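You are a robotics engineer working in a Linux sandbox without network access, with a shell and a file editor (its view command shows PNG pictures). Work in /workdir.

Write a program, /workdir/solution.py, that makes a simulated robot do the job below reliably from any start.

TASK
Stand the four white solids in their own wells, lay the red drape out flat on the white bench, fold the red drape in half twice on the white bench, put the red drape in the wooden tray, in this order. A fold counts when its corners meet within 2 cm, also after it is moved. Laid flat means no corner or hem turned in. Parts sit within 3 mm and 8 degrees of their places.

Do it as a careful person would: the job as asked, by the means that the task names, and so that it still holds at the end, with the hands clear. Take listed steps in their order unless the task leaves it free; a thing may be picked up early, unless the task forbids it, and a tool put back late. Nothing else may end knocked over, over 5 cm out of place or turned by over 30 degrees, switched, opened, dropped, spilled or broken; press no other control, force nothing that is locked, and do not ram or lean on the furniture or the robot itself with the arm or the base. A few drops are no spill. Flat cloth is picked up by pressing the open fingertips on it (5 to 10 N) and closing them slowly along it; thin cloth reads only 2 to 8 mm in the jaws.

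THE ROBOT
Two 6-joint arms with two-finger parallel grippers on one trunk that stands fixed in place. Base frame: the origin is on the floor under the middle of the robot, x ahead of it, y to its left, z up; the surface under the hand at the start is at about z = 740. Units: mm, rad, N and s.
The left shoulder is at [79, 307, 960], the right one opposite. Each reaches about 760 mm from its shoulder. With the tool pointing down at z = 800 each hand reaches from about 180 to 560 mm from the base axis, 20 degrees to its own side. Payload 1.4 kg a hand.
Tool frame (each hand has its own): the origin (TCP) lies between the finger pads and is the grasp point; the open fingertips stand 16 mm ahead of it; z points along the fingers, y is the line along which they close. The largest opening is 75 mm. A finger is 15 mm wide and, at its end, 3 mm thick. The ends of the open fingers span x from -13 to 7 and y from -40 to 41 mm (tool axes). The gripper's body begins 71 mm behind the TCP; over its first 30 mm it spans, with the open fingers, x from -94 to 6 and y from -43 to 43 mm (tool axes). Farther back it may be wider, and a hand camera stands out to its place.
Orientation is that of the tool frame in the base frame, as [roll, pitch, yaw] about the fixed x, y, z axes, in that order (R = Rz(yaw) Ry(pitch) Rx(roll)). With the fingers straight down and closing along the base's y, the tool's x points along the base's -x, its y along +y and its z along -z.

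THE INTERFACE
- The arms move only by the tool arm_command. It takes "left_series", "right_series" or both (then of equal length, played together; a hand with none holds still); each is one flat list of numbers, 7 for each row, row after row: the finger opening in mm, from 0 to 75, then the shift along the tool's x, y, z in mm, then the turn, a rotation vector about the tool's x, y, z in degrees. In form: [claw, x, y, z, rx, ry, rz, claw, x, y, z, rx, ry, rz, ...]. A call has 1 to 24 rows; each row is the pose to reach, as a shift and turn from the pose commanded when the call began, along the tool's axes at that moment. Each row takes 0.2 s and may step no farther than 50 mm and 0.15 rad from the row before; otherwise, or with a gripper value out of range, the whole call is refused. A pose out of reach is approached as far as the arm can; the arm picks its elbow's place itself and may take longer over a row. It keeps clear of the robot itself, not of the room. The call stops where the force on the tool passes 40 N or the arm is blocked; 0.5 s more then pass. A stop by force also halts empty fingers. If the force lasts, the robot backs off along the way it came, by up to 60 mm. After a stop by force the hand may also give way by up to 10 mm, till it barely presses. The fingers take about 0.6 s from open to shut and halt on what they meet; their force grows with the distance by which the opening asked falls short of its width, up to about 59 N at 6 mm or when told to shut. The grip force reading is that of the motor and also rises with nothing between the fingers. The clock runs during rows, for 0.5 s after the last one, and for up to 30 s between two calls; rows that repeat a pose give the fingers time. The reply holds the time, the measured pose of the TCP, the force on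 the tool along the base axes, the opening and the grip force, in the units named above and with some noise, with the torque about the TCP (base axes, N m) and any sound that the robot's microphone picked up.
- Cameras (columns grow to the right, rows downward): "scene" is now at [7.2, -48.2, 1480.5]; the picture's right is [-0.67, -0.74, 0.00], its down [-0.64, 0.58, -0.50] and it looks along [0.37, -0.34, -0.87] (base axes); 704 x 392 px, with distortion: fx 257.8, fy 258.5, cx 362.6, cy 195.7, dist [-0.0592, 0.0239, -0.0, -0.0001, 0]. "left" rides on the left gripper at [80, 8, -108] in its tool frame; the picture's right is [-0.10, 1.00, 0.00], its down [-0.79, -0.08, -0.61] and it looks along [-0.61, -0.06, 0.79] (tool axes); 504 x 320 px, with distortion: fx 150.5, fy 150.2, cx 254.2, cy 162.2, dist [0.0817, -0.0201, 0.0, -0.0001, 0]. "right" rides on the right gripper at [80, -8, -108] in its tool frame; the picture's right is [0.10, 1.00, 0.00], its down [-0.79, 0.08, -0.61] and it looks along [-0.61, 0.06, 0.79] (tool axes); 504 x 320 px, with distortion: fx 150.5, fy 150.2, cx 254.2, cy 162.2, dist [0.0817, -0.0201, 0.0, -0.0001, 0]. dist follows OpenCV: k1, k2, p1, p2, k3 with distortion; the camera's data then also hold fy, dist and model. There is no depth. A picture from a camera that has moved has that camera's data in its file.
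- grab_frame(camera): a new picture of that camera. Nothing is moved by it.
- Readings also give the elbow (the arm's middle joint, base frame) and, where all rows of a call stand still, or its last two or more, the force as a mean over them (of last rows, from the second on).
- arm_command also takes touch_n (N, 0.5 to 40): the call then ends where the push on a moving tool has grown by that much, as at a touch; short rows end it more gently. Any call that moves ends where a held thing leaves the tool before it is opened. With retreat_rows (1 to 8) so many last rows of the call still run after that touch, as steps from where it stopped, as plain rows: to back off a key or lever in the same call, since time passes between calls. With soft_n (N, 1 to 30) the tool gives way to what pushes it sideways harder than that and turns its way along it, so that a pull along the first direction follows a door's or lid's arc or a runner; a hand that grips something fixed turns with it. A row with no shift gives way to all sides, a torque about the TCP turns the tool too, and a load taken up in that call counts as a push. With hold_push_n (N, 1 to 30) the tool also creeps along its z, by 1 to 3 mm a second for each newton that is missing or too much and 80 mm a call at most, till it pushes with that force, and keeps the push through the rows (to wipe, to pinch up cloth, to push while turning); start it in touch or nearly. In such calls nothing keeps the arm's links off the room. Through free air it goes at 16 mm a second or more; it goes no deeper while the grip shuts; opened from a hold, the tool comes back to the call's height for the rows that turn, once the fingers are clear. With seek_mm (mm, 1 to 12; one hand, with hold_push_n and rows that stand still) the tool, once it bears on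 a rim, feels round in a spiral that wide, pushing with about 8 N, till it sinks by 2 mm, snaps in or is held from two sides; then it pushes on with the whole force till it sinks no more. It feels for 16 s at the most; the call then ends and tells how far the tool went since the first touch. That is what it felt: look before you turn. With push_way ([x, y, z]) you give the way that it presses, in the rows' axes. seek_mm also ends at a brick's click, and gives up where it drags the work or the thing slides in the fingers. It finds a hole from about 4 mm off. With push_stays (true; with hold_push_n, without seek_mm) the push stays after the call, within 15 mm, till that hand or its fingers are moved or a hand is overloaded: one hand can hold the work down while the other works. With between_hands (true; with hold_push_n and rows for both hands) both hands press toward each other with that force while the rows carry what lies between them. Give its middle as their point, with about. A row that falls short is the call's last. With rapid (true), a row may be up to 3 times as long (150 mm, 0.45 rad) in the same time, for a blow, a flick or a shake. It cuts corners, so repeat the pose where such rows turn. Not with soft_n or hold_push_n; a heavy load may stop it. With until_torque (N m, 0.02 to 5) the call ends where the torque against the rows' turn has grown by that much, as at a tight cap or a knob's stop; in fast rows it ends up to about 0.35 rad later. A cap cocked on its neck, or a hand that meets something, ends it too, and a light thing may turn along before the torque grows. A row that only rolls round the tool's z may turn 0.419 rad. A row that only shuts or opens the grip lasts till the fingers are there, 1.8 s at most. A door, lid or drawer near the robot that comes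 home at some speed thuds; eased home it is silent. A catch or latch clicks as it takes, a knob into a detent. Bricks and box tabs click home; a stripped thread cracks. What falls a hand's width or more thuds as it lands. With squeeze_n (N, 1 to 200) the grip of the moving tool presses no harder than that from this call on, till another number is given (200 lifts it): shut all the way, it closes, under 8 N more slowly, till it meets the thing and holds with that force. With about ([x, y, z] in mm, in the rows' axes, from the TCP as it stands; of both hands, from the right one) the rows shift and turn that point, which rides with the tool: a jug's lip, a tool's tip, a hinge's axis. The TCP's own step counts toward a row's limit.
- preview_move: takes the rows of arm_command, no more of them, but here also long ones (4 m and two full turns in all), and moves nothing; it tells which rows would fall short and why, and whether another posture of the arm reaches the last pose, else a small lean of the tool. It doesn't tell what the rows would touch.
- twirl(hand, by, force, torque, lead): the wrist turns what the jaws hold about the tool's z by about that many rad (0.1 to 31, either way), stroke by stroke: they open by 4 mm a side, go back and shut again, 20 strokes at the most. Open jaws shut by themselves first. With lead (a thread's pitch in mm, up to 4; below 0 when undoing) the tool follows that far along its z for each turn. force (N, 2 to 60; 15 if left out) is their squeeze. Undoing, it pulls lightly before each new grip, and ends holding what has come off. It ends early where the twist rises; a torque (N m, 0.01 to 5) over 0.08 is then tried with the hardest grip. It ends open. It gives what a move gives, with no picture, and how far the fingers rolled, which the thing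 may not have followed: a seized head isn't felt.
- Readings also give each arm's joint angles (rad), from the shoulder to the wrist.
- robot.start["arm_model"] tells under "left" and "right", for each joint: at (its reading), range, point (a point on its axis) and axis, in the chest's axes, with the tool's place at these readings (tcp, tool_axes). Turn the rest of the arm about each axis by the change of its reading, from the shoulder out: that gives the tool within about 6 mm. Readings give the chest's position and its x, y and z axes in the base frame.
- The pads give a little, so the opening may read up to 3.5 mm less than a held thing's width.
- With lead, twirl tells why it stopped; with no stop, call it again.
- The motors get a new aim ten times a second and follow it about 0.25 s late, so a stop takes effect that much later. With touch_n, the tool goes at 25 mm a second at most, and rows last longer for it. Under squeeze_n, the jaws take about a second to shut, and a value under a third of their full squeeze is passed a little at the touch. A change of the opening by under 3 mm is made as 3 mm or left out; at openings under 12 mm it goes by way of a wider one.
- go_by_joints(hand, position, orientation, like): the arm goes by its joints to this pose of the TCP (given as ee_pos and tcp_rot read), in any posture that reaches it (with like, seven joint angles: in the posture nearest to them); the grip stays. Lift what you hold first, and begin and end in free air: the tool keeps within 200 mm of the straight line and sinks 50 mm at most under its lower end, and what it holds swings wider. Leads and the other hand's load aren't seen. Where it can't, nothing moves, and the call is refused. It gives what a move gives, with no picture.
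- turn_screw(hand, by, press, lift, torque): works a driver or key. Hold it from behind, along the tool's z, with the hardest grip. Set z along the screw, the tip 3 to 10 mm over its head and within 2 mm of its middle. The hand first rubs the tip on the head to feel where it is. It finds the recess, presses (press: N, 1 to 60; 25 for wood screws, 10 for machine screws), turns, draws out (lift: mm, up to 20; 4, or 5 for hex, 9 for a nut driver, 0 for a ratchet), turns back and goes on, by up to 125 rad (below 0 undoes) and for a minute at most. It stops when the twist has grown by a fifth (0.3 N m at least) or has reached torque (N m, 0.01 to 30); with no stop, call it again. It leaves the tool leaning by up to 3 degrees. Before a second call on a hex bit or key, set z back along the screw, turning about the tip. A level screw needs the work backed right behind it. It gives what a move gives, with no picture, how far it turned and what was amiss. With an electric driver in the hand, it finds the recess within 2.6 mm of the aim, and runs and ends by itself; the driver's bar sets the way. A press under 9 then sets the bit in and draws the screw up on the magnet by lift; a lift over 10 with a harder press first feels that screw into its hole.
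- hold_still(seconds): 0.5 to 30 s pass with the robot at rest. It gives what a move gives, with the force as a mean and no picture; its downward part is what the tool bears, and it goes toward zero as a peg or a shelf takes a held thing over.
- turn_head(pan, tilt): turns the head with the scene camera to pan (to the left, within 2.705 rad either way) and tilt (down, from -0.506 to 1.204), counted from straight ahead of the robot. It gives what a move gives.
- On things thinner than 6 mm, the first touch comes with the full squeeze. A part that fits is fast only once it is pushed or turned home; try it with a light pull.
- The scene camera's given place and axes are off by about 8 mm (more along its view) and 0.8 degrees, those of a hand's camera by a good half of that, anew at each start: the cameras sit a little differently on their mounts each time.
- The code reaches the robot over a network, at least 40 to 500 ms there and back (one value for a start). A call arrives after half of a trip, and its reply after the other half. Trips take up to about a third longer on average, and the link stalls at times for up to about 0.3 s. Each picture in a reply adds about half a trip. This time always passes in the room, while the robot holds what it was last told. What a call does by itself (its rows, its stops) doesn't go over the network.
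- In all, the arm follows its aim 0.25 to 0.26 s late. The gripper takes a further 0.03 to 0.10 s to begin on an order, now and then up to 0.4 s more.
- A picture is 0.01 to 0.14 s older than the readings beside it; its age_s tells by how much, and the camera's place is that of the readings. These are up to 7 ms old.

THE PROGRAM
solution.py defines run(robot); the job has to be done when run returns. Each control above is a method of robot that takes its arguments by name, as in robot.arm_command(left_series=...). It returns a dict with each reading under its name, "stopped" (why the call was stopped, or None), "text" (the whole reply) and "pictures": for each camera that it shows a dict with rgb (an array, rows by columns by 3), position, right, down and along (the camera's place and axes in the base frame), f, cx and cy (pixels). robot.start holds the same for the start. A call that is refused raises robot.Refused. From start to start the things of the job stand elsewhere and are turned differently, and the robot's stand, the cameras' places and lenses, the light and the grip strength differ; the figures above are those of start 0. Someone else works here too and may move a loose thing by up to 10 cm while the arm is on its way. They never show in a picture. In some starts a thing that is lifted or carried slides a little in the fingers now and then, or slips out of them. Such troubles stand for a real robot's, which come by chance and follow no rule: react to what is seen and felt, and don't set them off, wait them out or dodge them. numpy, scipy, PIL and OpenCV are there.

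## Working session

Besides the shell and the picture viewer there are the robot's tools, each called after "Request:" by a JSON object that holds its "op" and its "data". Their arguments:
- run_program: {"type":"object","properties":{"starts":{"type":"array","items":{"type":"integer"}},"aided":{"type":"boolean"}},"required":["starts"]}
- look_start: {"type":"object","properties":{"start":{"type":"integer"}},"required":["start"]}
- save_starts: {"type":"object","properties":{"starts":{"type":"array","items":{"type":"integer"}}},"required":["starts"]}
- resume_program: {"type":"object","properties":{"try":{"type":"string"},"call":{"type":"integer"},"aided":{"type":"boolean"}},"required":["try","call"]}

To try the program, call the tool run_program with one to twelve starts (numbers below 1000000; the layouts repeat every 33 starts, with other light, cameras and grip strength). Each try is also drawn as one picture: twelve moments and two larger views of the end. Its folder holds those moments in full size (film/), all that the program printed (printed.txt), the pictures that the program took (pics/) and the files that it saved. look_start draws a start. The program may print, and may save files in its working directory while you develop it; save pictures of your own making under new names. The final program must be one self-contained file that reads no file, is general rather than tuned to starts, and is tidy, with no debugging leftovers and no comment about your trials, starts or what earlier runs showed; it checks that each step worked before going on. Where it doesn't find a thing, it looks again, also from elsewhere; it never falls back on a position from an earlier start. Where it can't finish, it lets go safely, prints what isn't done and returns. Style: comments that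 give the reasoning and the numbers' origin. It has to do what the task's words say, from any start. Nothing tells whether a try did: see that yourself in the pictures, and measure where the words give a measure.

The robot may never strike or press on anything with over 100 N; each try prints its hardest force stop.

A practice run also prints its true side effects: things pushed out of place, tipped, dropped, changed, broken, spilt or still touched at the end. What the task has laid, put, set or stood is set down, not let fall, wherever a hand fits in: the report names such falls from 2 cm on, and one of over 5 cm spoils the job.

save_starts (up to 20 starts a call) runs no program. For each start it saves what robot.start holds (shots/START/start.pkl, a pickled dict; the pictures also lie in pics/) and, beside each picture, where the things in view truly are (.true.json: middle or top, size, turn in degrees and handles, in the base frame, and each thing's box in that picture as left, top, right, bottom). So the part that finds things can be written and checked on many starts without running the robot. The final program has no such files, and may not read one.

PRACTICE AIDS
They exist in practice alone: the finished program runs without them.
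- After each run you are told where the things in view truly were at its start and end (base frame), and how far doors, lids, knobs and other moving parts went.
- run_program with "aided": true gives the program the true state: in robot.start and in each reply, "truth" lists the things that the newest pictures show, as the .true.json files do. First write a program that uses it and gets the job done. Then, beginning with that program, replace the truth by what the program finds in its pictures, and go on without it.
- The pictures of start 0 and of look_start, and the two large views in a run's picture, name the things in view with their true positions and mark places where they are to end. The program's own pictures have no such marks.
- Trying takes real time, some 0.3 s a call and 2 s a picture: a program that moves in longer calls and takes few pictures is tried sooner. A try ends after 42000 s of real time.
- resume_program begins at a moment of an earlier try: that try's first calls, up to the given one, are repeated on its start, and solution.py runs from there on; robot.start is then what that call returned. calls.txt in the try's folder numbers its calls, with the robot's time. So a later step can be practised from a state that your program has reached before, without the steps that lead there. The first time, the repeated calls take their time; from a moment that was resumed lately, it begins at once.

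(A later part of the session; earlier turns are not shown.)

```bash
cd /workdir && cat src/00_head.py src/10_kin.py src/20_motion.py
```

```text
"""Seat four solids in their wells, then spread, fold and stow a drape."""
import copy
import itertools
import re

import cv2
import numpy as np
from scipy.optimize import least_squares
from scipy.spatial.distance import cdist
from scipy.spatial.transform import Rotation
from scipy.stats import siegelslopes

BENCH_Z = 740.0
UP = np.array([0.0, 0.0, 1.0])


class Failed(Exception):
    """A step could not be done; the text says why."""


class Stopped(Failed):
    """A move ended before its last row."""


class Moved(Failed):
    """A thing is not where it was seen, or was not gripped; nothing is spoilt yet."""


def rx(a):
    c, s = np.cos(a), np.sin(a)
    return np.array([[1, 0, 0], [0, c, -s], [0, s, c]])


def ry(a):
    c, s = np.cos(a), np.sin(a)
    return np.array([[c, 0, s], [0, 1, 0], [-s, 0, c]])


def rz(a):
    c, s = np.cos(a), np.sin(a)
    return np.array([[c, -s, 0], [s, c, 0], [0, 0, 1]])


def turn_matrix(vector):
    return cv2.Rodrigues(np.asarray(vector, float))[0]


def turn_vector(matrix):
    return cv2.Rodrigues(np.asarray(matrix, float))[0].ravel()


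def norm(v):
    return np.linalg.norm(v, axis=-1)


def unit(v):
    v = np.asarray(v, float)
    return v / np.maximum(norm(v), 1e-9)[..., None]


def heading(v):
    return np.arctan2(v[1], v[0])


def level(angle):
    """The level unit vector with that heading."""
    return np.array([np.cos(angle), np.sin(angle), 0.0])


def wrap(angle, period=2 * np.pi):
    return (angle + period / 2) % period - period / 2


def at_height(p, z):
    return np.array([p[0], p[1], z], float)


def first(items):
    return items[0]
# ---------------------------------------------------------------- kinematics
# Link lengths and ranges are those of robot.start["arm_model"] with every
# joint turned back to zero; its fixed third joint is left out.

SIDE = {"left": -1.0, "right": 1.0}
SHOULDER = {hand: np.array([60.0, -300.0 * s, 960.0]) for hand, s in SIDE.items()}
Q_LOW = np.array([-2.583, -1.536, 0.035, -1.536, 0.035, -2.059])
Q_HIGH = np.array([3.019, 2.059, 3.054, 1.536, 3.107, 2.059])
SHOULDER_OUT, UPPER_ARM, WRIST = 20.0, 264.0, 74.0
FOREARM = np.array([-60.0, 0.0, 245.0])
HAND = np.array([44.0, 0.0, 166.3])
ELBOW_STRAIGHT = np.arctan2(-FOREARM[0], FOREARM[2])
TIP = 16.0  # the fingertips stand this far ahead of the TCP
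PLATE_CENTRE, PLATE_HALF = np.array([35.0, 0.0, 883.0]), np.array([115.0, 410.0, 12.0])
TRUNK_CORNER = np.array([170.0, 90.0, 850.0])  # of the room that the robot keeps free round its trunk


def chain(hand, q):
    """A point on each joint's axis, the axes, and the tool's place and turn."""
    s = SIDE[hand]
    R = rz(s * q[0])
    across = R[:, 1]
    shoulder = SHOULDER[hand] + SHOULDER_OUT * R[:, 0]
    R = R @ ry(q[1])
    elbow = shoulder + UPPER_ARM * R[:, 2]
    R = R @ ry(q[2])
    wrist = elbow + R @ FOREARM
    R = R @ ry(q[3])
    knuckle, swing = wrist + WRIST * R[:, 2], s * R[:, 0]
    R = R @ rx(s * (q[4] - np.pi / 2)) @ rz(s * q[5])
    points = np.array([SHOULDER[hand], shoulder, elbow, wrist, knuckle, knuckle])
    axes = np.array([s * UP, across, across, across, swing, s * R[:, 2]])
    return points, axes, knuckle + R @ HAND, R


def forward(hand, q):
    return chain(hand, q)[2:]


def jacobian(hand, q, point=None):
    """How a point of the tool (rows 0-2) and its turn (rows 3-5) follow the joints."""
    points, axes, p, _ = chain(hand, q)
    return np.vstack([np.cross(axes, (p if point is None else point) - points).T, axes.T])


def inverse(hand, p, R):
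    """Elbow-up joint angles; for a pose too far out, those of the stretched arm."""
    s = SIDE[hand]
    w = p - R @ HAND - SHOULDER[hand]
    azimuth = heading(w)
    M = rz(-azimuth) @ R
    swing = np.arccos(np.clip(s * M[1, 2], -1, 1))
    pitch = np.arctan2(M[0, 2], M[2, 2]) % (2 * np.pi)
    roll = s * heading(((ry(pitch) @ rx(s * (swing - np.pi / 2))).T @ M)[:, 0])
    out = np.hypot(w[0], w[1]) - SHOULDER_OUT - WRIST * np.sin(pitch)
    up = w[2] - WRIST * np.cos(pitch)
    fore = np.hypot(FOREARM[0], FOREARM[2])
    cosine = (out ** 2 + up ** 2 - UPPER_ARM ** 2 - fore ** 2) / (2 * UPPER_ARM * fore)
    bend = np.arccos(np.clip(cosine, -1, 1))
    lift = np.arctan2(out, up) - np.arctan2(fore * np.sin(bend), UPPER_ARM + fore * np.cos(bend))
    elbow = bend + ELBOW_STRAIGHT
    return np.array([s * azimuth, lift, elbow, pitch - lift - elbow, swing, roll])


def tool_turn(yaw, lean=0.0):
    """Fingers down and closing across the heading yaw, their tips leaning toward it."""
    return rz(yaw) @ ry(np.pi - lean)


def hand_balls(claw):
    """Balls (x, y, z, radius in the tool frame) that cover fingers, body and camera."""
    # Cuts through a finger: z, the x of its sloping edge, half its thickness.
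    cuts = [(15, -8, 1), (2, -17, 2), (-12, -26, 3), (-26, -36, 5), (-40, -45, 8), (-58, -58, 11)]
    balls = [(x, s * (claw / 2 + r), z, r) for z, edge, r in cuts
             for x in np.linspace(edge + r, 6 - r / 2, 3) for s in (-1, 1)]
    balls += [(x, y, -94, 26) for x in (-74, -20) for y in (-22, 22)]
    return np.array(balls + [(42, 0, -130, 22), (88, 0, -118, 26), (-44, 0, -150, 38)], float)


OPEN = 75.0
OPEN_HAND = hand_balls(OPEN)
# The same for upper arm, forearm, wrist and hand, sized by where preview_move lets the arms meet.
LINK_BALLS = [np.array([(0, 0, 60, 50), (0, 0, 130, 45), (0, 0, 200, 55), (0, 0, 264, 65)]),
              np.array([(-55, 0, 60, 50), (-60, 0, 120, 40), (-60, 0, 180, 42), (-60, 0, 245, 50)]),
              np.array([(-60, 0, 30, 40), (-70, 0, 80, 40), (0, 0, 75, 42)]), OPEN_HAND]


def segment_distance(points, a, b):
    parts = np.clip((points - a) @ (b - a) / ((b - a) @ (b - a)), 0, 1)
    return norm(points - a - parts[..., None] * (b - a))


def body_gap(hand, q, balls):
    """Clearance of a hand from the plate that carries the arms, its own arm and the parked one."""
    points, _, p, R = chain(hand, q)
    centres = np.vstack([p + balls[:, :3] @ R.T, points[3:5]])
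    radii = np.append(balls[:, 3], [40, 40])
    gaps = [norm(np.maximum(abs(centres - PLATE_CENTRE) - PLATE_HALF, 0)),
            norm(np.maximum(abs(centres) - TRUNK_CORNER, 0)),
            segment_distance(centres, points[1], points[2]) - 45]
    own, other = SHOULDER[hand], SHOULDER[hand] * [1, -1, 1]
    gaps += [segment_distance(centres, own - 70 * UP, own) - 50,
             segment_distance(centres, other - 70 * UP, other + UPPER_ARM * UP) - 115]
    return (np.min(gaps, 0) - radii).min()


def arms_gap(left, right):
    """Clearance between the arms at these joint angles, from the shoulders to the fingers."""
    covers = []
    for hand, q in zip(SIDE, (left, right)):
        points, _, p, R = chain(hand, q)
        frames = [(point, rz(SIDE[hand] * q[0]) @ ry(pitch)) for point, pitch in zip(points[1:4], np.cumsum(q[1:4]))]
        covers.append(np.vstack([p + balls[:, :3] @ R.T for (p, R), balls in zip(frames + [(p, R)], LINK_BALLS)]))
    radii = np.vstack(LINK_BALLS)[:, 3]
    return (cdist(*covers) - radii[:, None] - radii).min()
# -------------------------------------------------------------------- motion

# The joints are springs (N m per rad) with dry friction: each comes to rest
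# short of its aim by DEAD_BAND, half the width of its hysteresis loop.
STIFFNESS = np.array([80.0, 80.0, 80.0, 10.0, 10.0, 10.0])
DEAD_BAND = np.radians([0.3, 1.45, 1.0, 0.8, 0.65, 0.55])
# Behind the motor, each link trails by the play of its gear.
GEAR_PLAY = np.radians([0.14, 0.08, 0.04, 0.04, 0.07, 0.08])
JITTER = np.radians(0.15)  # the scatter of where a joint comes to rest
ROW_MM, ROW_RAD, CALL_ROWS = 48.0, 0.145, 24  # just inside arm_command's limits
ARMS_APART = 25.0  # each arm may trail its command by some 10 mm
DETOURS = sorted(itertools.product(range(0, 121, 20), range(-60, 121, 20)), key=lambda d: np.hypot(*d))
LIFT = 95.0  # how far a hand comes straight down and goes straight up
CLEAR_Z = BENCH_Z + 115  # a hand above this passes over everything on the bench


def spread_over(knots, count, way=None):
    """So many even steps through knots that lie so far along a way; the first knot is left out."""
    way = np.arange(len(knots)) if way is None else way
    return np.array([np.interp(np.linspace(0, way[-1], count + 1)[1:], way, k) for k in np.transpose(knots)]).T


class Arm:
    """One arm: what it was told, what it reads, and how its readings err."""

    def __init__(self, hand, reading):
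        self.hand, self.shoulder = hand, SHOULDER[hand]
        self.ahead = inverse(hand, self.shoulder + [300, 0, -100], tool_turn(0))
        self.set_error(np.zeros(12))
        self.update(reading)
        self.told, self.claw = self.read, OPEN  # the pose that the next rows count from
        self.forget_aim()

    def forget_aim(self):
        self.drag = np.zeros(6)  # the way that each joint last moved, -1 to 1
        self.aim = self.q        # the true joint angles that are aimed at
        self.push = np.zeros(3)  # the force that the tool is asked to exert
        self.trim = np.zeros(6)  # what settling has added to the command

    def set_error(self, error):
        """Six joint offsets, then a shift and a turn of the whole arm.

        The shift is counted at a tool ahead of the shoulder, where it is least.
        """
        self.error, self.offset, self.turn = error, error[:6], turn_matrix(error[9:])
        read, true = (forward(self.hand, self.ahead + d)[0] for d in (0, self.offset))
        self.shift = read + error[6:9] - self.turn @ true

    def tool(self, q):
        """The true pose of the tool at true joint angles."""
        p, R = forward(self.hand, q)
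        return self.turn @ p + self.shift, self.turn @ R

    def joints(self, p, R):
        return inverse(self.hand, (p - self.shift) @ self.turn, self.turn.T @ R)

    def update(self, reading):
        turn = Rotation.from_euler("xyz", reading[self.hand + "_tcp_rot"]).as_matrix()
        self.read = (np.array(reading[self.hand + "_ee_pos"], float), turn)
        self.width = float(reading[self.hand + "_width"])
        self.force = np.array(reading[self.hand + "_contact_force"], float)

    @property
    def q(self):
        return inverse(self.hand, *self.read) + self.offset - GEAR_PLAY * self.drag

    @property
    def pose(self):
        return self.tool(self.q)

    @property
    def goal(self):
        return self.tool(self.aim)

    def leeways(self, p, R):
        """About the radians left to the joint stops, a stretched elbow, a singular wrist and the robot itself."""
        q = self.joints(p, R)
        short = norm(self.tool(q)[0] - p) if q[2] <= ELBOW_STRAIGHT else 0.0
        return np.append(np.minimum(q - Q_LOW, Q_HIGH - q),
                         [0.5 * (q[2] - ELBOW_STRAIGHT - 0.15) - short / 100, 1.25 - abs(q[4] - np.pi / 2),
                          (body_gap(self.hand, q, OPEN_HAND) - 8) / 150])

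    def leeway(self, p, R):
        return self.leeways(p, R).min()

    def line(self, p, R=None, step=30.0, rows=1, start=None):
        """Joint rows that take the tool along a straight line."""
        p0, R0 = start or self.goal
        turn = turn_vector(R0.T @ (R0 if R is None else R))
        n = int(np.ceil(max(rows, norm(p - p0) / step, norm(turn) * 280 / step)))
        return [self.joints(p0 + t * (p - p0), R0 @ turn_matrix(t * turn))
                for t in np.arange(1, n + 1) / n]

    def swing(self, p, R, floor=CLEAR_Z, step=40.0):
        """Joint rows to a pose: by the joints, but over floor and round the robot itself."""
        def cleared(q):
            place, turn = self.tool(q)
            lowest = (place[2] + OPEN_HAND[:, :3] @ turn[2] - OPEN_HAND[:, 3]).min()
            place = place + max(0.0, floor - lowest) * UP
            out = level(heading(place - self.shoulder))
            for rise, away in DETOURS:
                if self.leeway(place + rise * UP + away * out, turn) > enough:
                    return self.joints(place + rise * UP + away * out, turn)
            return q

        enough = min(0.08, self.leeway(p, R), self.leeway(*self.goal)) - 0.01
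        end = self.joints(p, R)
        knots = np.array([self.aim, *map(cleared, np.linspace(self.aim, end, 25)), end])
        poses = [self.tool(q) for q in knots]
        way = np.cumsum([0] + [max(norm(b[0] - a[0]), 300 * norm(turn_vector(a[1].T @ b[1])), 1e-3)
                               for a, b in zip(poses, poses[1:])])
        self.trim = np.zeros(6)
        return spread_over(knots, int(np.ceil(way[-1] / step)), way)

    def order(self, q, push):
        """The pose to command so that the joints come to q and the tool exerts push."""
        self.drag = np.clip(self.drag + (q - self.aim) / 0.002, -1, 1)
        self.aim, self.push = q, push
        points, _, p, _ = chain(self.hand, q)
        band = DEAD_BAND.copy()
        # The shoulder's friction grows with its load, so with the wrist's reach.
        band[1] *= 0.55 + 0.45 * norm((points[3] - points[1])[:2]) / 380
        spring = jacobian(self.hand, q)[:3].T @ push / 1000 / STIFFNESS
        told = q - self.offset + self.drag * (band + GEAR_PLAY) + spring + self.trim
        told[2] = max(told[2], ELBOW_STRAIGHT + 0.1)
        return forward(self.hand, np.clip(told, Q_LOW + 0.02, Q_HIGH - 0.02))

    def make_up(self):
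        """Add to the command what each joint still lacks, where that is more than its jitter."""
        lack = self.aim - self.q
        matters = abs(lack) > JITTER + GEAR_PLAY
        # A joint that has gone too far must cross its dead band again, and then tends to jump.
        back = matters & (lack * self.drag < 0)
        self.trim += matters * lack - back * np.sign(lack) * 2 * JITTER
        self.drag = np.where(matters, np.sign(lack), self.drag)


def in_short_rows(tracks):
    """The same tracks, with rows put in wherever a step is longer than arm_command takes."""
    rows = {arm: [arm.told] for arm in tracks}
    for poses in zip(*tracks.values()):
        steps = [(p - old[-1][0], turn_vector(old[-1][1].T @ R), claw)
                 for (p, R, claw), old in zip(poses, rows.values())]
        parts = int(max(max(norm(shift) / ROW_MM, norm(turn) / ROW_RAD) for shift, turn, _ in steps)) + 1
        for (shift, turn, claw), old in zip(steps, rows.values()):
            p, R = old[-1][:2]
            old += [(p + t * shift, R @ turn_matrix(t * turn), claw) for t in np.arange(1, parts + 1) / parts]
    return {arm: old[1:] for arm, old in rows.items()}


class Rig:
    """The robot with its two arms."""

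    def __init__(self, robot):
        self.robot = robot
        self.left, self.right = self.arms = [Arm(hand, robot.start) for hand in SIDE]
        self.reply = robot.start

    def note(self, reply):
        self.reply = reply
        for arm in self.arms:
            arm.update(reply)

    def wait(self, seconds):
        self.note(self.robot.hold_still(seconds=seconds))

    def play(self, paths, claw=None, push=(0, 0, 0), rest=2):
        """Run joint rows ({arm: rows}) while the opening and the push ramp to new values.

        The wrists need two rows of rest to catch up.
        """
        n = max(len(path) for path in paths.values())
        tracks = {arm: [] for arm in paths}
        for arm, path in paths.items():
            claw0, push0 = arm.claw, arm.push
            claw1 = claw0 if claw is None else claw[arm] if isinstance(claw, dict) else claw
            for t, q in zip(np.arange(1, n + 1) / n, spread_over([arm.aim, *path], n)):
                pose = arm.order(q, push0 + t * (np.asarray(push) - push0))
                tracks[arm].append((*pose, claw0 + t * (claw1 - claw0)))
            tracks[arm] += tracks[arm][-1:] * rest
        self.follow(tracks)

    def follow(self, tracks):
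        """Command poses ({arm: [(place, turn, opening)]}), call after call.

        A joint that sticks in its dead band can stop a call as blocked, and a
        change in a pinched fold as a lost load; both are worth going on after.
        """
        stops = 0
        while any(tracks.values()):
            tracks = in_short_rows(tracks)
            done = min(CALL_ROWS, *map(len, tracks.values()))
            series = {}
            for arm, track in tracks.items():
                p0, R0 = arm.told
                series[arm.hand + "_series"] = [
                    float(x) for p, R, claw in track[:done]
                    for x in (np.clip(claw, 0, OPEN), *(R0.T @ (p - p0)), *np.degrees(turn_vector(R0.T @ R)))]
            self.note(self.robot.arm_command(**series))
            short = re.search(".*out of reach.*", self.reply["text"])
            trouble = self.reply["stopped"] or (short and short[0])
            if trouble:
                print("  !", trouble[:150], [a.width for a in tracks])  # dev
                row = re.search(r"row (\d+)", trouble)
                done, stops = min(done, int(row[1])) if row else done, stops + 1
            for arm, track in tracks.items():
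                arm.told, arm.claw = track[done - 1][:2], track[done - 1][2]
                if trouble:
                    self.resync(arm)
            if trouble and (stops > 3 or not re.search("blocked|left the", trouble)):
                for arm in tracks:
                    arm.forget_aim()
                raise Stopped(trouble)
            tracks = {arm: track[done - bool(trouble):] for arm, track in tracks.items()}

    def resync(self, arm):
        """Make the commanded pose known again by commanding the present one in the base frame."""
        p, R = arm.told = arm.read
        try:
            self.note(self.robot.go_by_joints(
                hand=arm.hand, position=p.tolist(),
                orientation=Rotation.from_matrix(R).as_euler("xyz").tolist(),
                like=list(self.reply[arm.hand + "_joint angles"])))
        except self.robot.Refused as refusal:
            print("The commanded pose is taken from the reading:", refusal)

    def move(self, arm, p, R=None, step=30.0, **options):
        self.play({arm: arm.line(p, R, step)}, **options)

    def stay(self, arms, rows, **options):
        """Rows in which only the opening or the push changes."""
        self.play({arm: [arm.aim] * rows for arm in arms}, **options)

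    def settle(self, arms, within=2.5, tries=3):
        """Correct the command till the tools read within so many mm of their goals."""
        for _ in range(tries):
            off = [arm for arm in arms if norm(arm.pose[0] - arm.goal[0]) > within]
            if not off:
                return
            for arm in off:
                arm.make_up()
            self.stay(off, 2, rest=0)

    def travel(self, arm, p, R, floor=CLEAR_Z, **options):
        self.play({arm: arm.swing(p, R, floor)}, **options)

    def travel_all(self, poses, **options):
        """Swing arms to poses ({arm: pose}) together, bowing outward as far as keeps them apart."""
        paths = {arm: arm.swing(*pose) for arm, pose in poses.items()}
        if len(paths) == 2:
            n = max(8, *map(len, paths.values()))
            bow = np.outer(np.minimum(1, 2 * np.sin(np.linspace(0, np.pi, n + 1)[1:])), [-1, 0, 0, 0, 0, 0])
            choices = []
            for aside in (0.0, 0.15, 0.3, 0.5, 0.7):
                rows = [spread_over([arm.aim, *paths[arm]], n) + aside * bow for arm in self.arms]
                gap = min(arms_gap(*joints) for joints in list(zip(*rows))[:-1])
                choices.append((min(gap, ARMS_APART) - 10 * aside, rows))
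            paths = dict(zip(self.arms, max(choices, key=first)[1]))
        if paths:
            self.play(paths, **options)

    def let_go(self, arms, claw):
        """Ease the push, open and rise from where the hands truly are."""
        poses = {arm: arm.pose for arm in arms}
        for arm in arms:
            arm.trim = np.zeros(6)
        self.play({arm: arm.line(*pose) for arm, pose in poses.items()}, rest=1)
        self.stay(arms, 3, claw=claw, rest=1)
        self.play({arm: arm.line(p + np.clip(CLEAR_Z + 45 - p[2], 0, LIFT) * UP, step=12)
                   for arm, (p, _) in poses.items()})

    def park(self, arms):
        """Swing arms, folded short, to their own sides, out of the scene camera's way."""
        poses = {}
        for arm in arms:
            yaw = -SIDE[arm.hand] * np.radians(118)
            place = arm.shoulder + 210 * level(yaw) + 20 * UP
            if norm(arm.goal[0] - place) > 30:
                poses[arm] = place, tool_turn(yaw)
        self.travel_all(poses)
```

```bash
cd /workdir && cat src/30_view.py src/35_body.py src/40_calib.py
```

```text
# ------------------------------------------------------------------ pictures

BRIGHTER = np.array([1.0, 1.0, 1.0]) / 3
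LESS_WARM = np.array([-1.0, 0.0, 1.0])
# The outline of a finger as its own hand's camera sees it, from the root of
# the pad over the tip to the back: tool x, y outward from the pad, tool z.
FINGER = np.array([[-43.9, 0.0, -38.0], [-7.6, 0.0, 16.2], [6.5, 0.0, 16.0],
                   [6.5, 1.8, 16.0], [8.5, 5.6, -14.7], [10.6, 17.8, -50.0]])


def sample(image, uv):
    """Bilinear values of an image at pixel places of any shape."""
    grid = uv.reshape(-1, uv.shape[-2], 2).astype(np.float32)
    values = cv2.remap(image, grid, None, cv2.INTER_LINEAR, borderMode=cv2.BORDER_REPLICATE)
    return values.reshape(uv.shape[:-1] + image.shape[2:])


def disc(radius):
    return cv2.getStructuringElement(cv2.MORPH_ELLIPSE, (2 * int(radius) + 1,) * 2)


def fill_hull(mask, uv):
    cv2.fillConvexPoly(mask, cv2.convexHull(np.round(uv * 16).astype(np.int32)), 1, shift=4)


def given_place(picture):
    axes = np.array([picture["right"], picture["down"], picture["along"]], float).T
    return np.array(picture["position"], float), Rotation.from_matrix(axes).as_matrix()


class Camera:
    """A camera, and how far it sits off the place that is given for it."""

    def __init__(self, name, start, arm=None):
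        self.name, self.arm = name, arm
        self.error = np.zeros(6)  # shift and turn in its own axes
        if arm:
            p, R = given_place(start["pictures"][name])
            self.mount = np.array([80.0, -8.0 * SIDE[name], -108.0]), arm.read[1].T @ R
            # Its pictures' places differ from the arm's readings by a constant.
            self.bias = p - arm.read[0] - arm.read[1] @ self.mount[0]

    def set_error(self, error):
        self.error = error

    def corrected(self, p, R):
        return p + R @ self.error[:3], R @ turn_matrix(self.error[3:])


class View:
    """A picture, balanced so that the bench is white, and where it was taken."""

    def __init__(self, camera, picture):
        self.camera, self.given = camera, given_place(picture)
        self.focal = np.float32([picture["f"], picture.get("fy", picture["f"])])
        self.centre = np.float32([picture["cx"], picture["cy"]])
        self.k1, self.k2 = map(float, picture.get("dist", (0, 0))[:2])
        arm = camera.arm
        if arm:
            R = self.given[1] @ camera.mount[1].T
            p = self.given[0] - camera.bias - R @ camera.mount[0]
            self.q = inverse(arm.hand, p, R) - GEAR_PLAY * arm.drag
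            self.width = arm.width
        self.locate()

        rgb = cv2.GaussianBlur(np.asarray(picture["rgb"], np.float32), (0, 0), 0.6)
        pixels = rgb[::4, ::4].reshape(-1, 3)
        pixels = pixels[pixels.max(1) < 250]  # clipped ones have lost their colour cast
        self.colour = rgb / np.median(pixels[pixels.min(1) >= np.percentile(pixels.min(1), 75)], 0)
        self.grey = self.colour.mean(2)
        r, g, b = np.log(cv2.GaussianBlur(self.colour, (0, 0), 0.7) + 0.04).transpose(2, 0, 1)
        # Log colour ratios: the holder and tray are yellower than floor, door and drape.
        self.wood = (r - b > 0.45) & (g - b > 0.22) & (r - g < 0.6)
        self.red = (r - g > 0.4) & (g - b < 0.2) & ~self.wood
        self.blue = b - r > 0.25
        self.white = (abs(r - b) < 0.25) & (r - g < 0.2) & (self.grey > 0.2)
        self.mask_robot()
        self.evidence = {}

    def locate(self):
        """Place the view by the present calibration."""
        arm = self.camera.arm
        if arm:
            p, R = self.tool = arm.tool(self.q + arm.offset)
            shift, turn = self.camera.corrected(*self.camera.mount)
            self.p, self.R = p + R @ shift, R @ turn
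        else:
            self.p, self.R = self.camera.corrected(*self.given)

    def mask_robot(self):
        """Set self.open: 1 where neither the own hand nor the robot's plate is in the way."""
        hidden = np.zeros(self.grey.shape, np.uint8)
        if self.camera.arm:
            finger = np.vstack([FINGER, [[11, 21, -68], [-70, 0, -68], [-70, 21, -68]]]) + [0, self.width / 2, 0]
            body = np.array(list(itertools.product((-94, 10), (-50, 50), (-58, -100))))
            for part in (finger, finger * [1, -1, 1], body):
                fill_hull(hidden, self.project(self.tool[0] + part @ self.tool[1].T))
        else:
            corners = np.array(list(itertools.product((-1, 1), repeat=3)))
            fill_hull(hidden, self.project(PLATE_CENTRE + corners * PLATE_HALF))
        hidden[[0, -1]] = hidden[:, [0, -1]] = 1
        self.open = 1 - cv2.dilate(hidden, disc(3))

    def stretch(self, x):
        r2 = np.minimum(x[..., :1] ** 2 + x[..., 1:] ** 2, 4.0)
        return 1 + r2 * (self.k1 + self.k2 * r2)

    def pixel(self, local):
        x = local[..., :2] / np.maximum(local[..., 2:], 1)
        return x * self.stretch(x) * self.focal + self.centre

    def project(self, points):
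        return self.pixel((points - self.p) @ self.R)

    def on_plane(self, uv, z):
        x = bent = (np.asarray(uv, float) - self.centre) / self.focal
        for _ in range(12):
            x = bent / self.stretch(x)
        ray = np.concatenate([x, np.ones_like(x[..., :1])], -1) @ self.R.T
        return self.p + ray * (z - self.p[2]) / np.minimum(ray[..., 2:], -1e-3)

    def normals(self, points, along, out):
        """Pixels of edge points, and there the picture's normals on the side of out."""
        uv, ahead, beside = self.project(np.array([points, points + along, points + out]))
        normal = unit((ahead - uv)[:, ::-1] * [1, -1])
        return uv, normal * np.where(((beside - uv) * normal).sum(1) < 0, -1, 1)[:, None]

    def seek_edges(self, uv, normal, contrast, reach):
        """Distance along each normal to the best edge within reach pixels, and its strength.

        contrast is the colour change expected along the normal; None takes any.
        """
        steps = np.arange(-reach - 1, reach + 1.01, 0.5)
        profile = sample(self.colour, uv[:, None] + steps[:, None] * normal[:, None])
        slope = profile[:, 2:] - profile[:, :-2]
        slope = norm(slope) / 3 ** 0.5 if contrast is None else slope @ contrast
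        before, here, after, steps = slope[:, :-2], slope[:, 1:-1], slope[:, 2:], steps[2:-2]
        peaks = np.where((here >= before) & (here >= after), here, 0)
        best = np.arange(len(uv)), np.argmax(peaks * np.exp(-(steps / reach) ** 2), 1)
        lean = (after - before)[best] / np.maximum((2 * here - before - after)[best], 1e-6)
        return steps[best[1]] + 0.25 * np.clip(lean, -1, 1), peaks[best]
# -------------------------------------------------------------- rigid things

def polygon(sides, across):
    """Corners of a regular polygon; a hexagon has two on its x axis, a square none."""
    angles = 2 * np.pi * (np.arange(sides) + (0.5 if sides == 4 else 0.0)) / sides
    return np.array([level(a) for a in angles]) * across / 2 / np.cos(np.pi / sides)


def rim(corners, count):
    """About count points round a level polygon, with its direction and outward normal there."""
    each = int(np.ceil(count / len(corners)))
    sides = np.roll(corners, -1, 0) - corners
    parts = 0.05 + 0.9 * (np.arange(each) + 0.5) / each
    points = (corners[:, None] + parts[:, None] * sides[:, None]).reshape(-1, 3)
    along = np.repeat(unit(sides), each, 0)
    return np.array([points, along, np.cross(along, UP)])


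class Prism:
    """A prism round its own z axis, with its middle at p and turned by R."""

    def __init__(self, name, sides, across, height, top=0.0, detail=24, length=None):
        self.name, self.sides, self.across, self.height = name, sides, across, height
        self.round = sides > 6
        self.rest_z = BENCH_Z + top - height / 2
        self.p, self.R = self.rest_z * UP, np.eye(3)
        outline = polygon(sides, across) * [1, (length or across) / across, 1]
        self.corners = np.vstack([outline + s * height / 2 * UP for s in (1, -1)])
        middles, _, self.faces = rim(outline, sides)
        self.depths = norm(middles)
        # Edge points, each with its direction and the normals of the faces that meet there.
        table = [(p + s * height / 2 * UP, along, out, s * UP)
                 for s in (1, -1) for p, along, out in zip(*rim(outline, detail))]
        rims = len(table)
        table += [(corner + t * height * UP, UP, self.faces[i], self.faces[i - 1])
                  for i, corner in enumerate(outline) for t in (-0.36, -0.12, 0.12, 0.36)]
        self.table = np.array(table).transpose(1, 0, 2)
        self.sharp = (np.arange(len(table)) < rims) | (not self.round)

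    def at(self, p, R=None):
        """A copy in another pose."""
        other = copy.copy(self)
        other.p, other.R = np.asarray(p, float), self.R if R is None else R
        return other

    def place(self, points):
        return self.p + points @ self.R.T

    def within(self, p, R):
        """This pose counted in a frame; carried_by undoes it."""
        return self.at((self.p - p) @ R, R.T @ self.R)

    def carried_by(self, p, R):
        return self.at(p + R @ self.p, R @ self.R)

    def carrier(self, goal):
        """The pose of the frame that carries this to goal."""
        R = goal.R @ self.R.T
        return goal.p - R @ self.p, R

    def raised(self, height):
        return self.at(self.p + height * UP)

    @property
    def yaw(self):
        return heading(self.R[:, 0])

    def twins(self):
        """The poses that look the same, but for those with the z axis pointing down."""
        turns = [self.R @ rx(flip) @ rz(2 * np.pi * k / self.sides)
                 for flip in (0, np.pi) for k in range(self.sides)]
        return [self.at(self.p, R) for R in turns if R[2, 2] > -0.5]

    def edges(self, eye, outline_only=False):
        """Points, directions and outward sides, in own axes, of the edges seen from eye."""
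        points, along, one, other = self.table
        sight = (eye - self.p) @ self.R - points
        a, b = (sight * one).sum(1) > 0, (sight * other).sum(1) > 0
        seen = (a != b) | (a & self.sharp & (not outline_only))
        return np.array([points, along, one + other])[:, seen]

    def gap(self, points):
        """About how far points lie outside, below zero inside."""
        local = (points - self.p) @ self.R
        side = (local @ self.faces.T - self.depths).max(-1)
        end = abs(local[..., 2]) - self.height / 2
        return np.where((side > 0) & (end > 0), np.hypot(side, end), np.maximum(side, end))

    def hides(self, eye, points):
        """Whether this stands between eye and each of the points."""
        normals = np.vstack([self.faces, UP, -UP]) @ self.R.T
        depths = np.append(self.depths, [self.height / 2] * 2) + 1
        # The line of sight is inside from the last face that it enters to the first that it leaves.
        before, after = (eye - self.p) @ normals.T - depths, (points - self.p) @ normals.T - depths
        crossing = before / np.where(before == after, 1e-9, before - after)
        enters = np.where(before >= after, crossing, 0).max(-1)
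        return np.maximum(enters, 0) < np.where(before < after, crossing, 1).min(-1)


class Ball(Prism):
    def __init__(self, name, across):
        super().__init__(name, 32, across, across)
        self.corners = np.vstack([polygon(12, 0.966 * across * np.cos(a)) + across / 2 * np.sin(a) * UP
                                  for a in np.linspace(-np.pi / 2, np.pi / 2, 7)])

    def twins(self):
        return [self.at(self.p, rz(yaw) @ ry(-lean)) for yaw in np.radians(np.arange(0, 360, 15))
                for lean in np.radians(np.arange(-40, 56, 8))]

    def edges(self, eye, outline_only=False):
        sight = (eye - self.p) @ self.R
        axis, sine = unit(sight), min(self.across / 2 / norm(sight), 0.9)
        side = unit(np.cross(axis, np.eye(3)[np.argmin(abs(axis))]))
        out = self.faces[:, :2] @ [side, np.cross(axis, side)]
        points = self.across / 2 * (sine * axis + np.sqrt(1 - sine ** 2) * out)
        return np.array([points, np.cross(axis, out), out])

    def gap(self, points):
        return norm(points - self.p) - self.across / 2

    def hides(self, eye, points):
        sight = points - eye
        nearest = np.clip(sight @ (self.p - eye) / (sight ** 2).sum(-1), 0, 1)
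        return self.gap(eye + nearest[:, None] * sight) < 1


# Sizes of the things, as measured. The wells are given by their place in the
# holder's own axes and their outline; all but the ball's leave 1 mm a side.
CUBE, HEXAGON = Prism("cube", 4, 44.0, 44.0), Prism("six-sided prism", 6, 44.0, 62.0)
CYLINDER, BALL = Prism("cylinder", 24, 48.0, 70.0), Ball("ball", 48.0)
HOLDER = Prism("holder", 4, 149.0, 20.0, top=24.0, detail=64)
TRAY = Prism("tray", 4, 277.0, 24.0, top=28.0, detail=96)
TRAY_WALL = Prism("wall", 4, 5.0, 24.0, length=277.0)
BOARD = Prism("board", 4, 155.0, 8.0, top=8.0)
BENCH = Prism("bench", 4, 680.0, 0.1, detail=160, length=1180.0)  # its x points to the wall
WELLS = {name: (np.array([x, y, HOLDER.height / 2]), polygon(sides, across))
         for name, x, y, sides, across in [
             (CUBE.name, -38, -38, 4, 46.0), (HEXAGON.name, 38, 38, 6, 46.0),
             (CYLINDER.name, -38, 38, 24, 50.0), (BALL.name, 38, -38, 24, 34.0)]}
WELL_RIMS = np.hstack([rim(centre + outline, 24) for centre, outline in WELLS.values()])

# Maps of the bench from above cover this patch of the base frame.
MAP_STEP = 3.0
MAP = np.stack(np.meshgrid(np.arange(-180, 960, MAP_STEP), np.arange(-840, 900, MAP_STEP), [0.0],
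                           indexing="ij"), -1)[:, :, 0].astype(np.float32)


def from_above(view, image, z):
    """An image as a map of the plane at height z; zero where that isn't seen."""
    return sample(np.float32(image) * view.open, view.project(MAP + np.float32(z * UP)))


def find_square(shape, inside, around):
    """Where a square covers the most of one map and the band round it the most of another.

    Gives the shape standing there and the mean of the first map over it.
    """
    best = -np.inf, None, 0.0
    span = np.arange(-0.75 * shape.across - 30, 0.75 * shape.across + 31, MAP_STEP)
    span -= span[len(span) // 2]
    grid = np.stack(np.meshgrid(span, span, indexing="ij"), -1)
    for yaw in np.radians(np.arange(0, 90, 4)):
        beyond = abs(grid @ rz(yaw)[:2, :2]).max(-1) - shape.across / 2
        square = np.float32(beyond < 0)
        cover = cv2.filter2D(inside, -1, square)
        score = cover + cv2.filter2D(around, -1, np.float32(abs(beyond - 13) < 9))
        cell = np.unravel_index(score.argmax(), score.shape)
        if score[cell] > best[0]:
            found = shape.at(at_height(MAP[cell], shape.p[2]), rz(yaw))
            best = score[cell], found, cover[cell] / square.sum()
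    return best[1:]


def well_contrast(holder, views):
    """How much darker the views are just inside the wells' rims than outside."""
    points, _, out = WELL_RIMS
    total = 0.0
    for view in views:
        uv = view.project(holder.place(np.array([points + 2.5 * out, points - 2.5 * out])))
        outside, inside = np.log(sample(view.grey, uv) + 0.02)
        seen = sample(np.float32(view.open & view.wood), uv).min(0)
        total += (np.clip(outside - inside, -0.3, 0.3) * seen).sum()
    return total


def with_wells_turned_right(holder, views):
    """The holder's outline is the same every quarter turn; its wells aren't."""
    turned = [holder.at(holder.p, holder.R @ rz(k * np.pi / 2)) for k in range(4)]
    return max(turned, key=lambda h: well_contrast(h, views))
# --------------------------------------------------------------- calibration
# The joints read up to 3 degrees off and the cameras sit off their mounts.
# Both are solved for together from the edges of the holder, the tray and the
# fingers, seen from several sides. The spreads are those of the specification.

ARM_SPREAD = np.array([*np.radians([0.4, 0.6, 0.5, 2.5, 2.0, 2.0]), 4, 3, 6, *np.radians([0.3, 0.6, 0.1])])
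HAND_CAMERA_SPREAD = np.array([3.0, 3.0, 5.0, *np.radians([0.4] * 3)])
SCENE_CAMERA_SPREAD = np.array([5.0, 5.0, 9.0, *np.radians([0.7] * 3)])
PLACE_SPREAD = np.array([30.0, 30.0, 0.3])  # of a thing's x, y and yaw before it is fitted


class Match:
    """Edge points of a thing (of the fingers, for None) paired with edges in a view."""

    def __init__(self, view, thing, edges, contrast, reach, shift=0.0):
        self.view, self.thing = view, thing
        p, R = (thing.p, thing.R) if thing else view.tool
        points, along, out = edges @ R.T
        uv, normal = view.normals(p + points, along, out)
        uv += shift
        distance, strength = view.seek_edges(uv, normal, contrast, reach)
        found = uv + distance[:, None] * normal
        if thing is None:
            good = sample(view.grey, found - 2.5 * normal) < 0.42
        else:
            good = sample(view.open, found) > 0
            if contrast is LESS_WARM:
                good &= sample(np.uint8(view.wood), found - 2.5 * normal) > 0
                good &= sample(np.uint8(view.wood | view.red), found + 3.5 * normal) == 0
            else:
                good &= sample(np.uint8(view.wood), found) > 0
        good &= strength > 0.02
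        self.points, self.found, self.normal = edges[0][good], found[good], normal[good]

    def misses(self):
        """Pixels from each point to its edge."""
        p, R = (self.thing.p, self.thing.R) if self.thing else self.view.tool
        return ((self.view.project(p + self.points @ R.T) - self.found) * self.normal).sum(1)


def finger_edges(width):
    rows = []
    for i, count, out in ((0, 10, -1), (1, 2, -1), (3, 4, 1), (4, 10, 1)):
        side = FINGER[i + 1] - FINGER[i]
        rows += [(FINGER[i] + t * side + [0, width / 2, 0], unit(side), (0, out, 0))
                 for t in (np.arange(count) + 0.7) / (count + 0.4)]
    edges = np.array(rows).transpose(1, 0, 2)
    return np.hstack([edges, edges * [1, -1, 1]])


def wood_matches(view, thing, reach, shift=0.0):
    """Matches of a wooden thing's outline and, once it is nearly in place, of its wells."""
    matches = [Match(view, thing, thing.edges(view.p, True), LESS_WARM, reach, shift)]
    if thing.name == HOLDER.name and reach <= 3:
        matches.append(Match(view, thing, WELL_RIMS, BRIGHTER, reach, shift))
    return matches


def outline_shift(view, thing, span=30):
    """The shift in pixels that lays a wooden thing's outline on the wood in a view."""
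    points, along, out = thing.edges(view.p, True) @ thing.R.T
    uv, normal = view.normals(thing.p + points, along, out)
    shifts = np.mgrid[-span:span + 1:1.5, -span:span + 1:1.5].reshape(2, -1).T
    wood = cv2.GaussianBlur(np.float32(view.wood), (0, 0), 1.5)
    other = cv2.GaussianBlur(np.float32(view.open & ~view.wood & ~view.red), (0, 0), 1.5)
    moved = uv + shifts[:, None]
    score = (sample(wood, moved - 3 * normal) * sample(other, moved + 3 * normal)).mean(1)
    return shifts[np.argmax(score - 0.002 * norm(shifts))]


def adjust(matches, things, cameras, noise):
    """Fit the things' places and the errors of the cameras and their arms to the matches."""
    origins = [(thing.p, thing.R) for thing in things]
    unknowns = [(c, HAND_CAMERA_SPREAD if c.arm else SCENE_CAMERA_SPREAD) for c in cameras]
    unknowns += [(c.arm, ARM_SPREAD) for c in cameras if c.arm]
    cuts = np.cumsum([3 * len(things)] + [len(spread) for _, spread in unknowns])
    views = {match.view for match in matches if match.view.camera in cameras}
    # The points of one match share their errors: together they count as 12 at most.
    weights = np.concatenate([np.full(len(m.points), min(1, (12 / max(len(m.points), 1)) ** 0.5))
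                              for m in matches])

    def residuals(x):
        places, *errors = np.split(x, cuts)
        for (owner, spread), error in zip(unknowns, errors):
            owner.set_error(error * spread)
        for thing, (p, R), (dx, dy, turn) in zip(things, origins, places.reshape(-1, 3) * PLACE_SPREAD):
            thing.p, thing.R = p + [dx, dy, 0], R @ rz(turn)
        for view in views:
            view.locate()
        misses = np.concatenate([match.misses() for match in matches]) / noise
        return np.concatenate([weights * np.sign(misses) * np.sqrt(2 * np.log1p(misses ** 2 / 2)), x])

    start = np.concatenate([np.zeros(cuts[0])] + [owner.error / spread for owner, spread in unknowns])
    residuals(least_squares(residuals, start, ftol=1e-3).x)


def calibrate(views, things):
    """Solve for the errors of all cameras and arms and for the places of the wooden things."""
    cameras = list({view.camera.name: view.camera for view in views}.values())
    hand_views = [view for view in views if view.camera.arm]

    def fingers(reach):
        return [Match(view, None, finger_edges(min(view.width, OPEN)), BRIGHTER, reach)
                for view in hand_views]

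    for reach in (16, 8, 4):
        adjust(fingers(reach), [], cameras, reach / 6)
    near = [(view, thing) for view in views for thing in things
            if not view.camera.arm or norm(thing.p - view.p) < 520]
    for reach in (5, 6, 4, 3, 2, 2):
        matches = fingers(3)
        for view, thing in near:
            shift = outline_shift(view, thing) if reach == 5 and view.camera.arm else 0.0
            matches += wood_matches(view, thing, reach, shift)
        matches = [match for match in matches if len(match.points) >= 15]
        adjust(matches, things, cameras, 6.0 if reach == 5 else reach / 5)
    return matches
```

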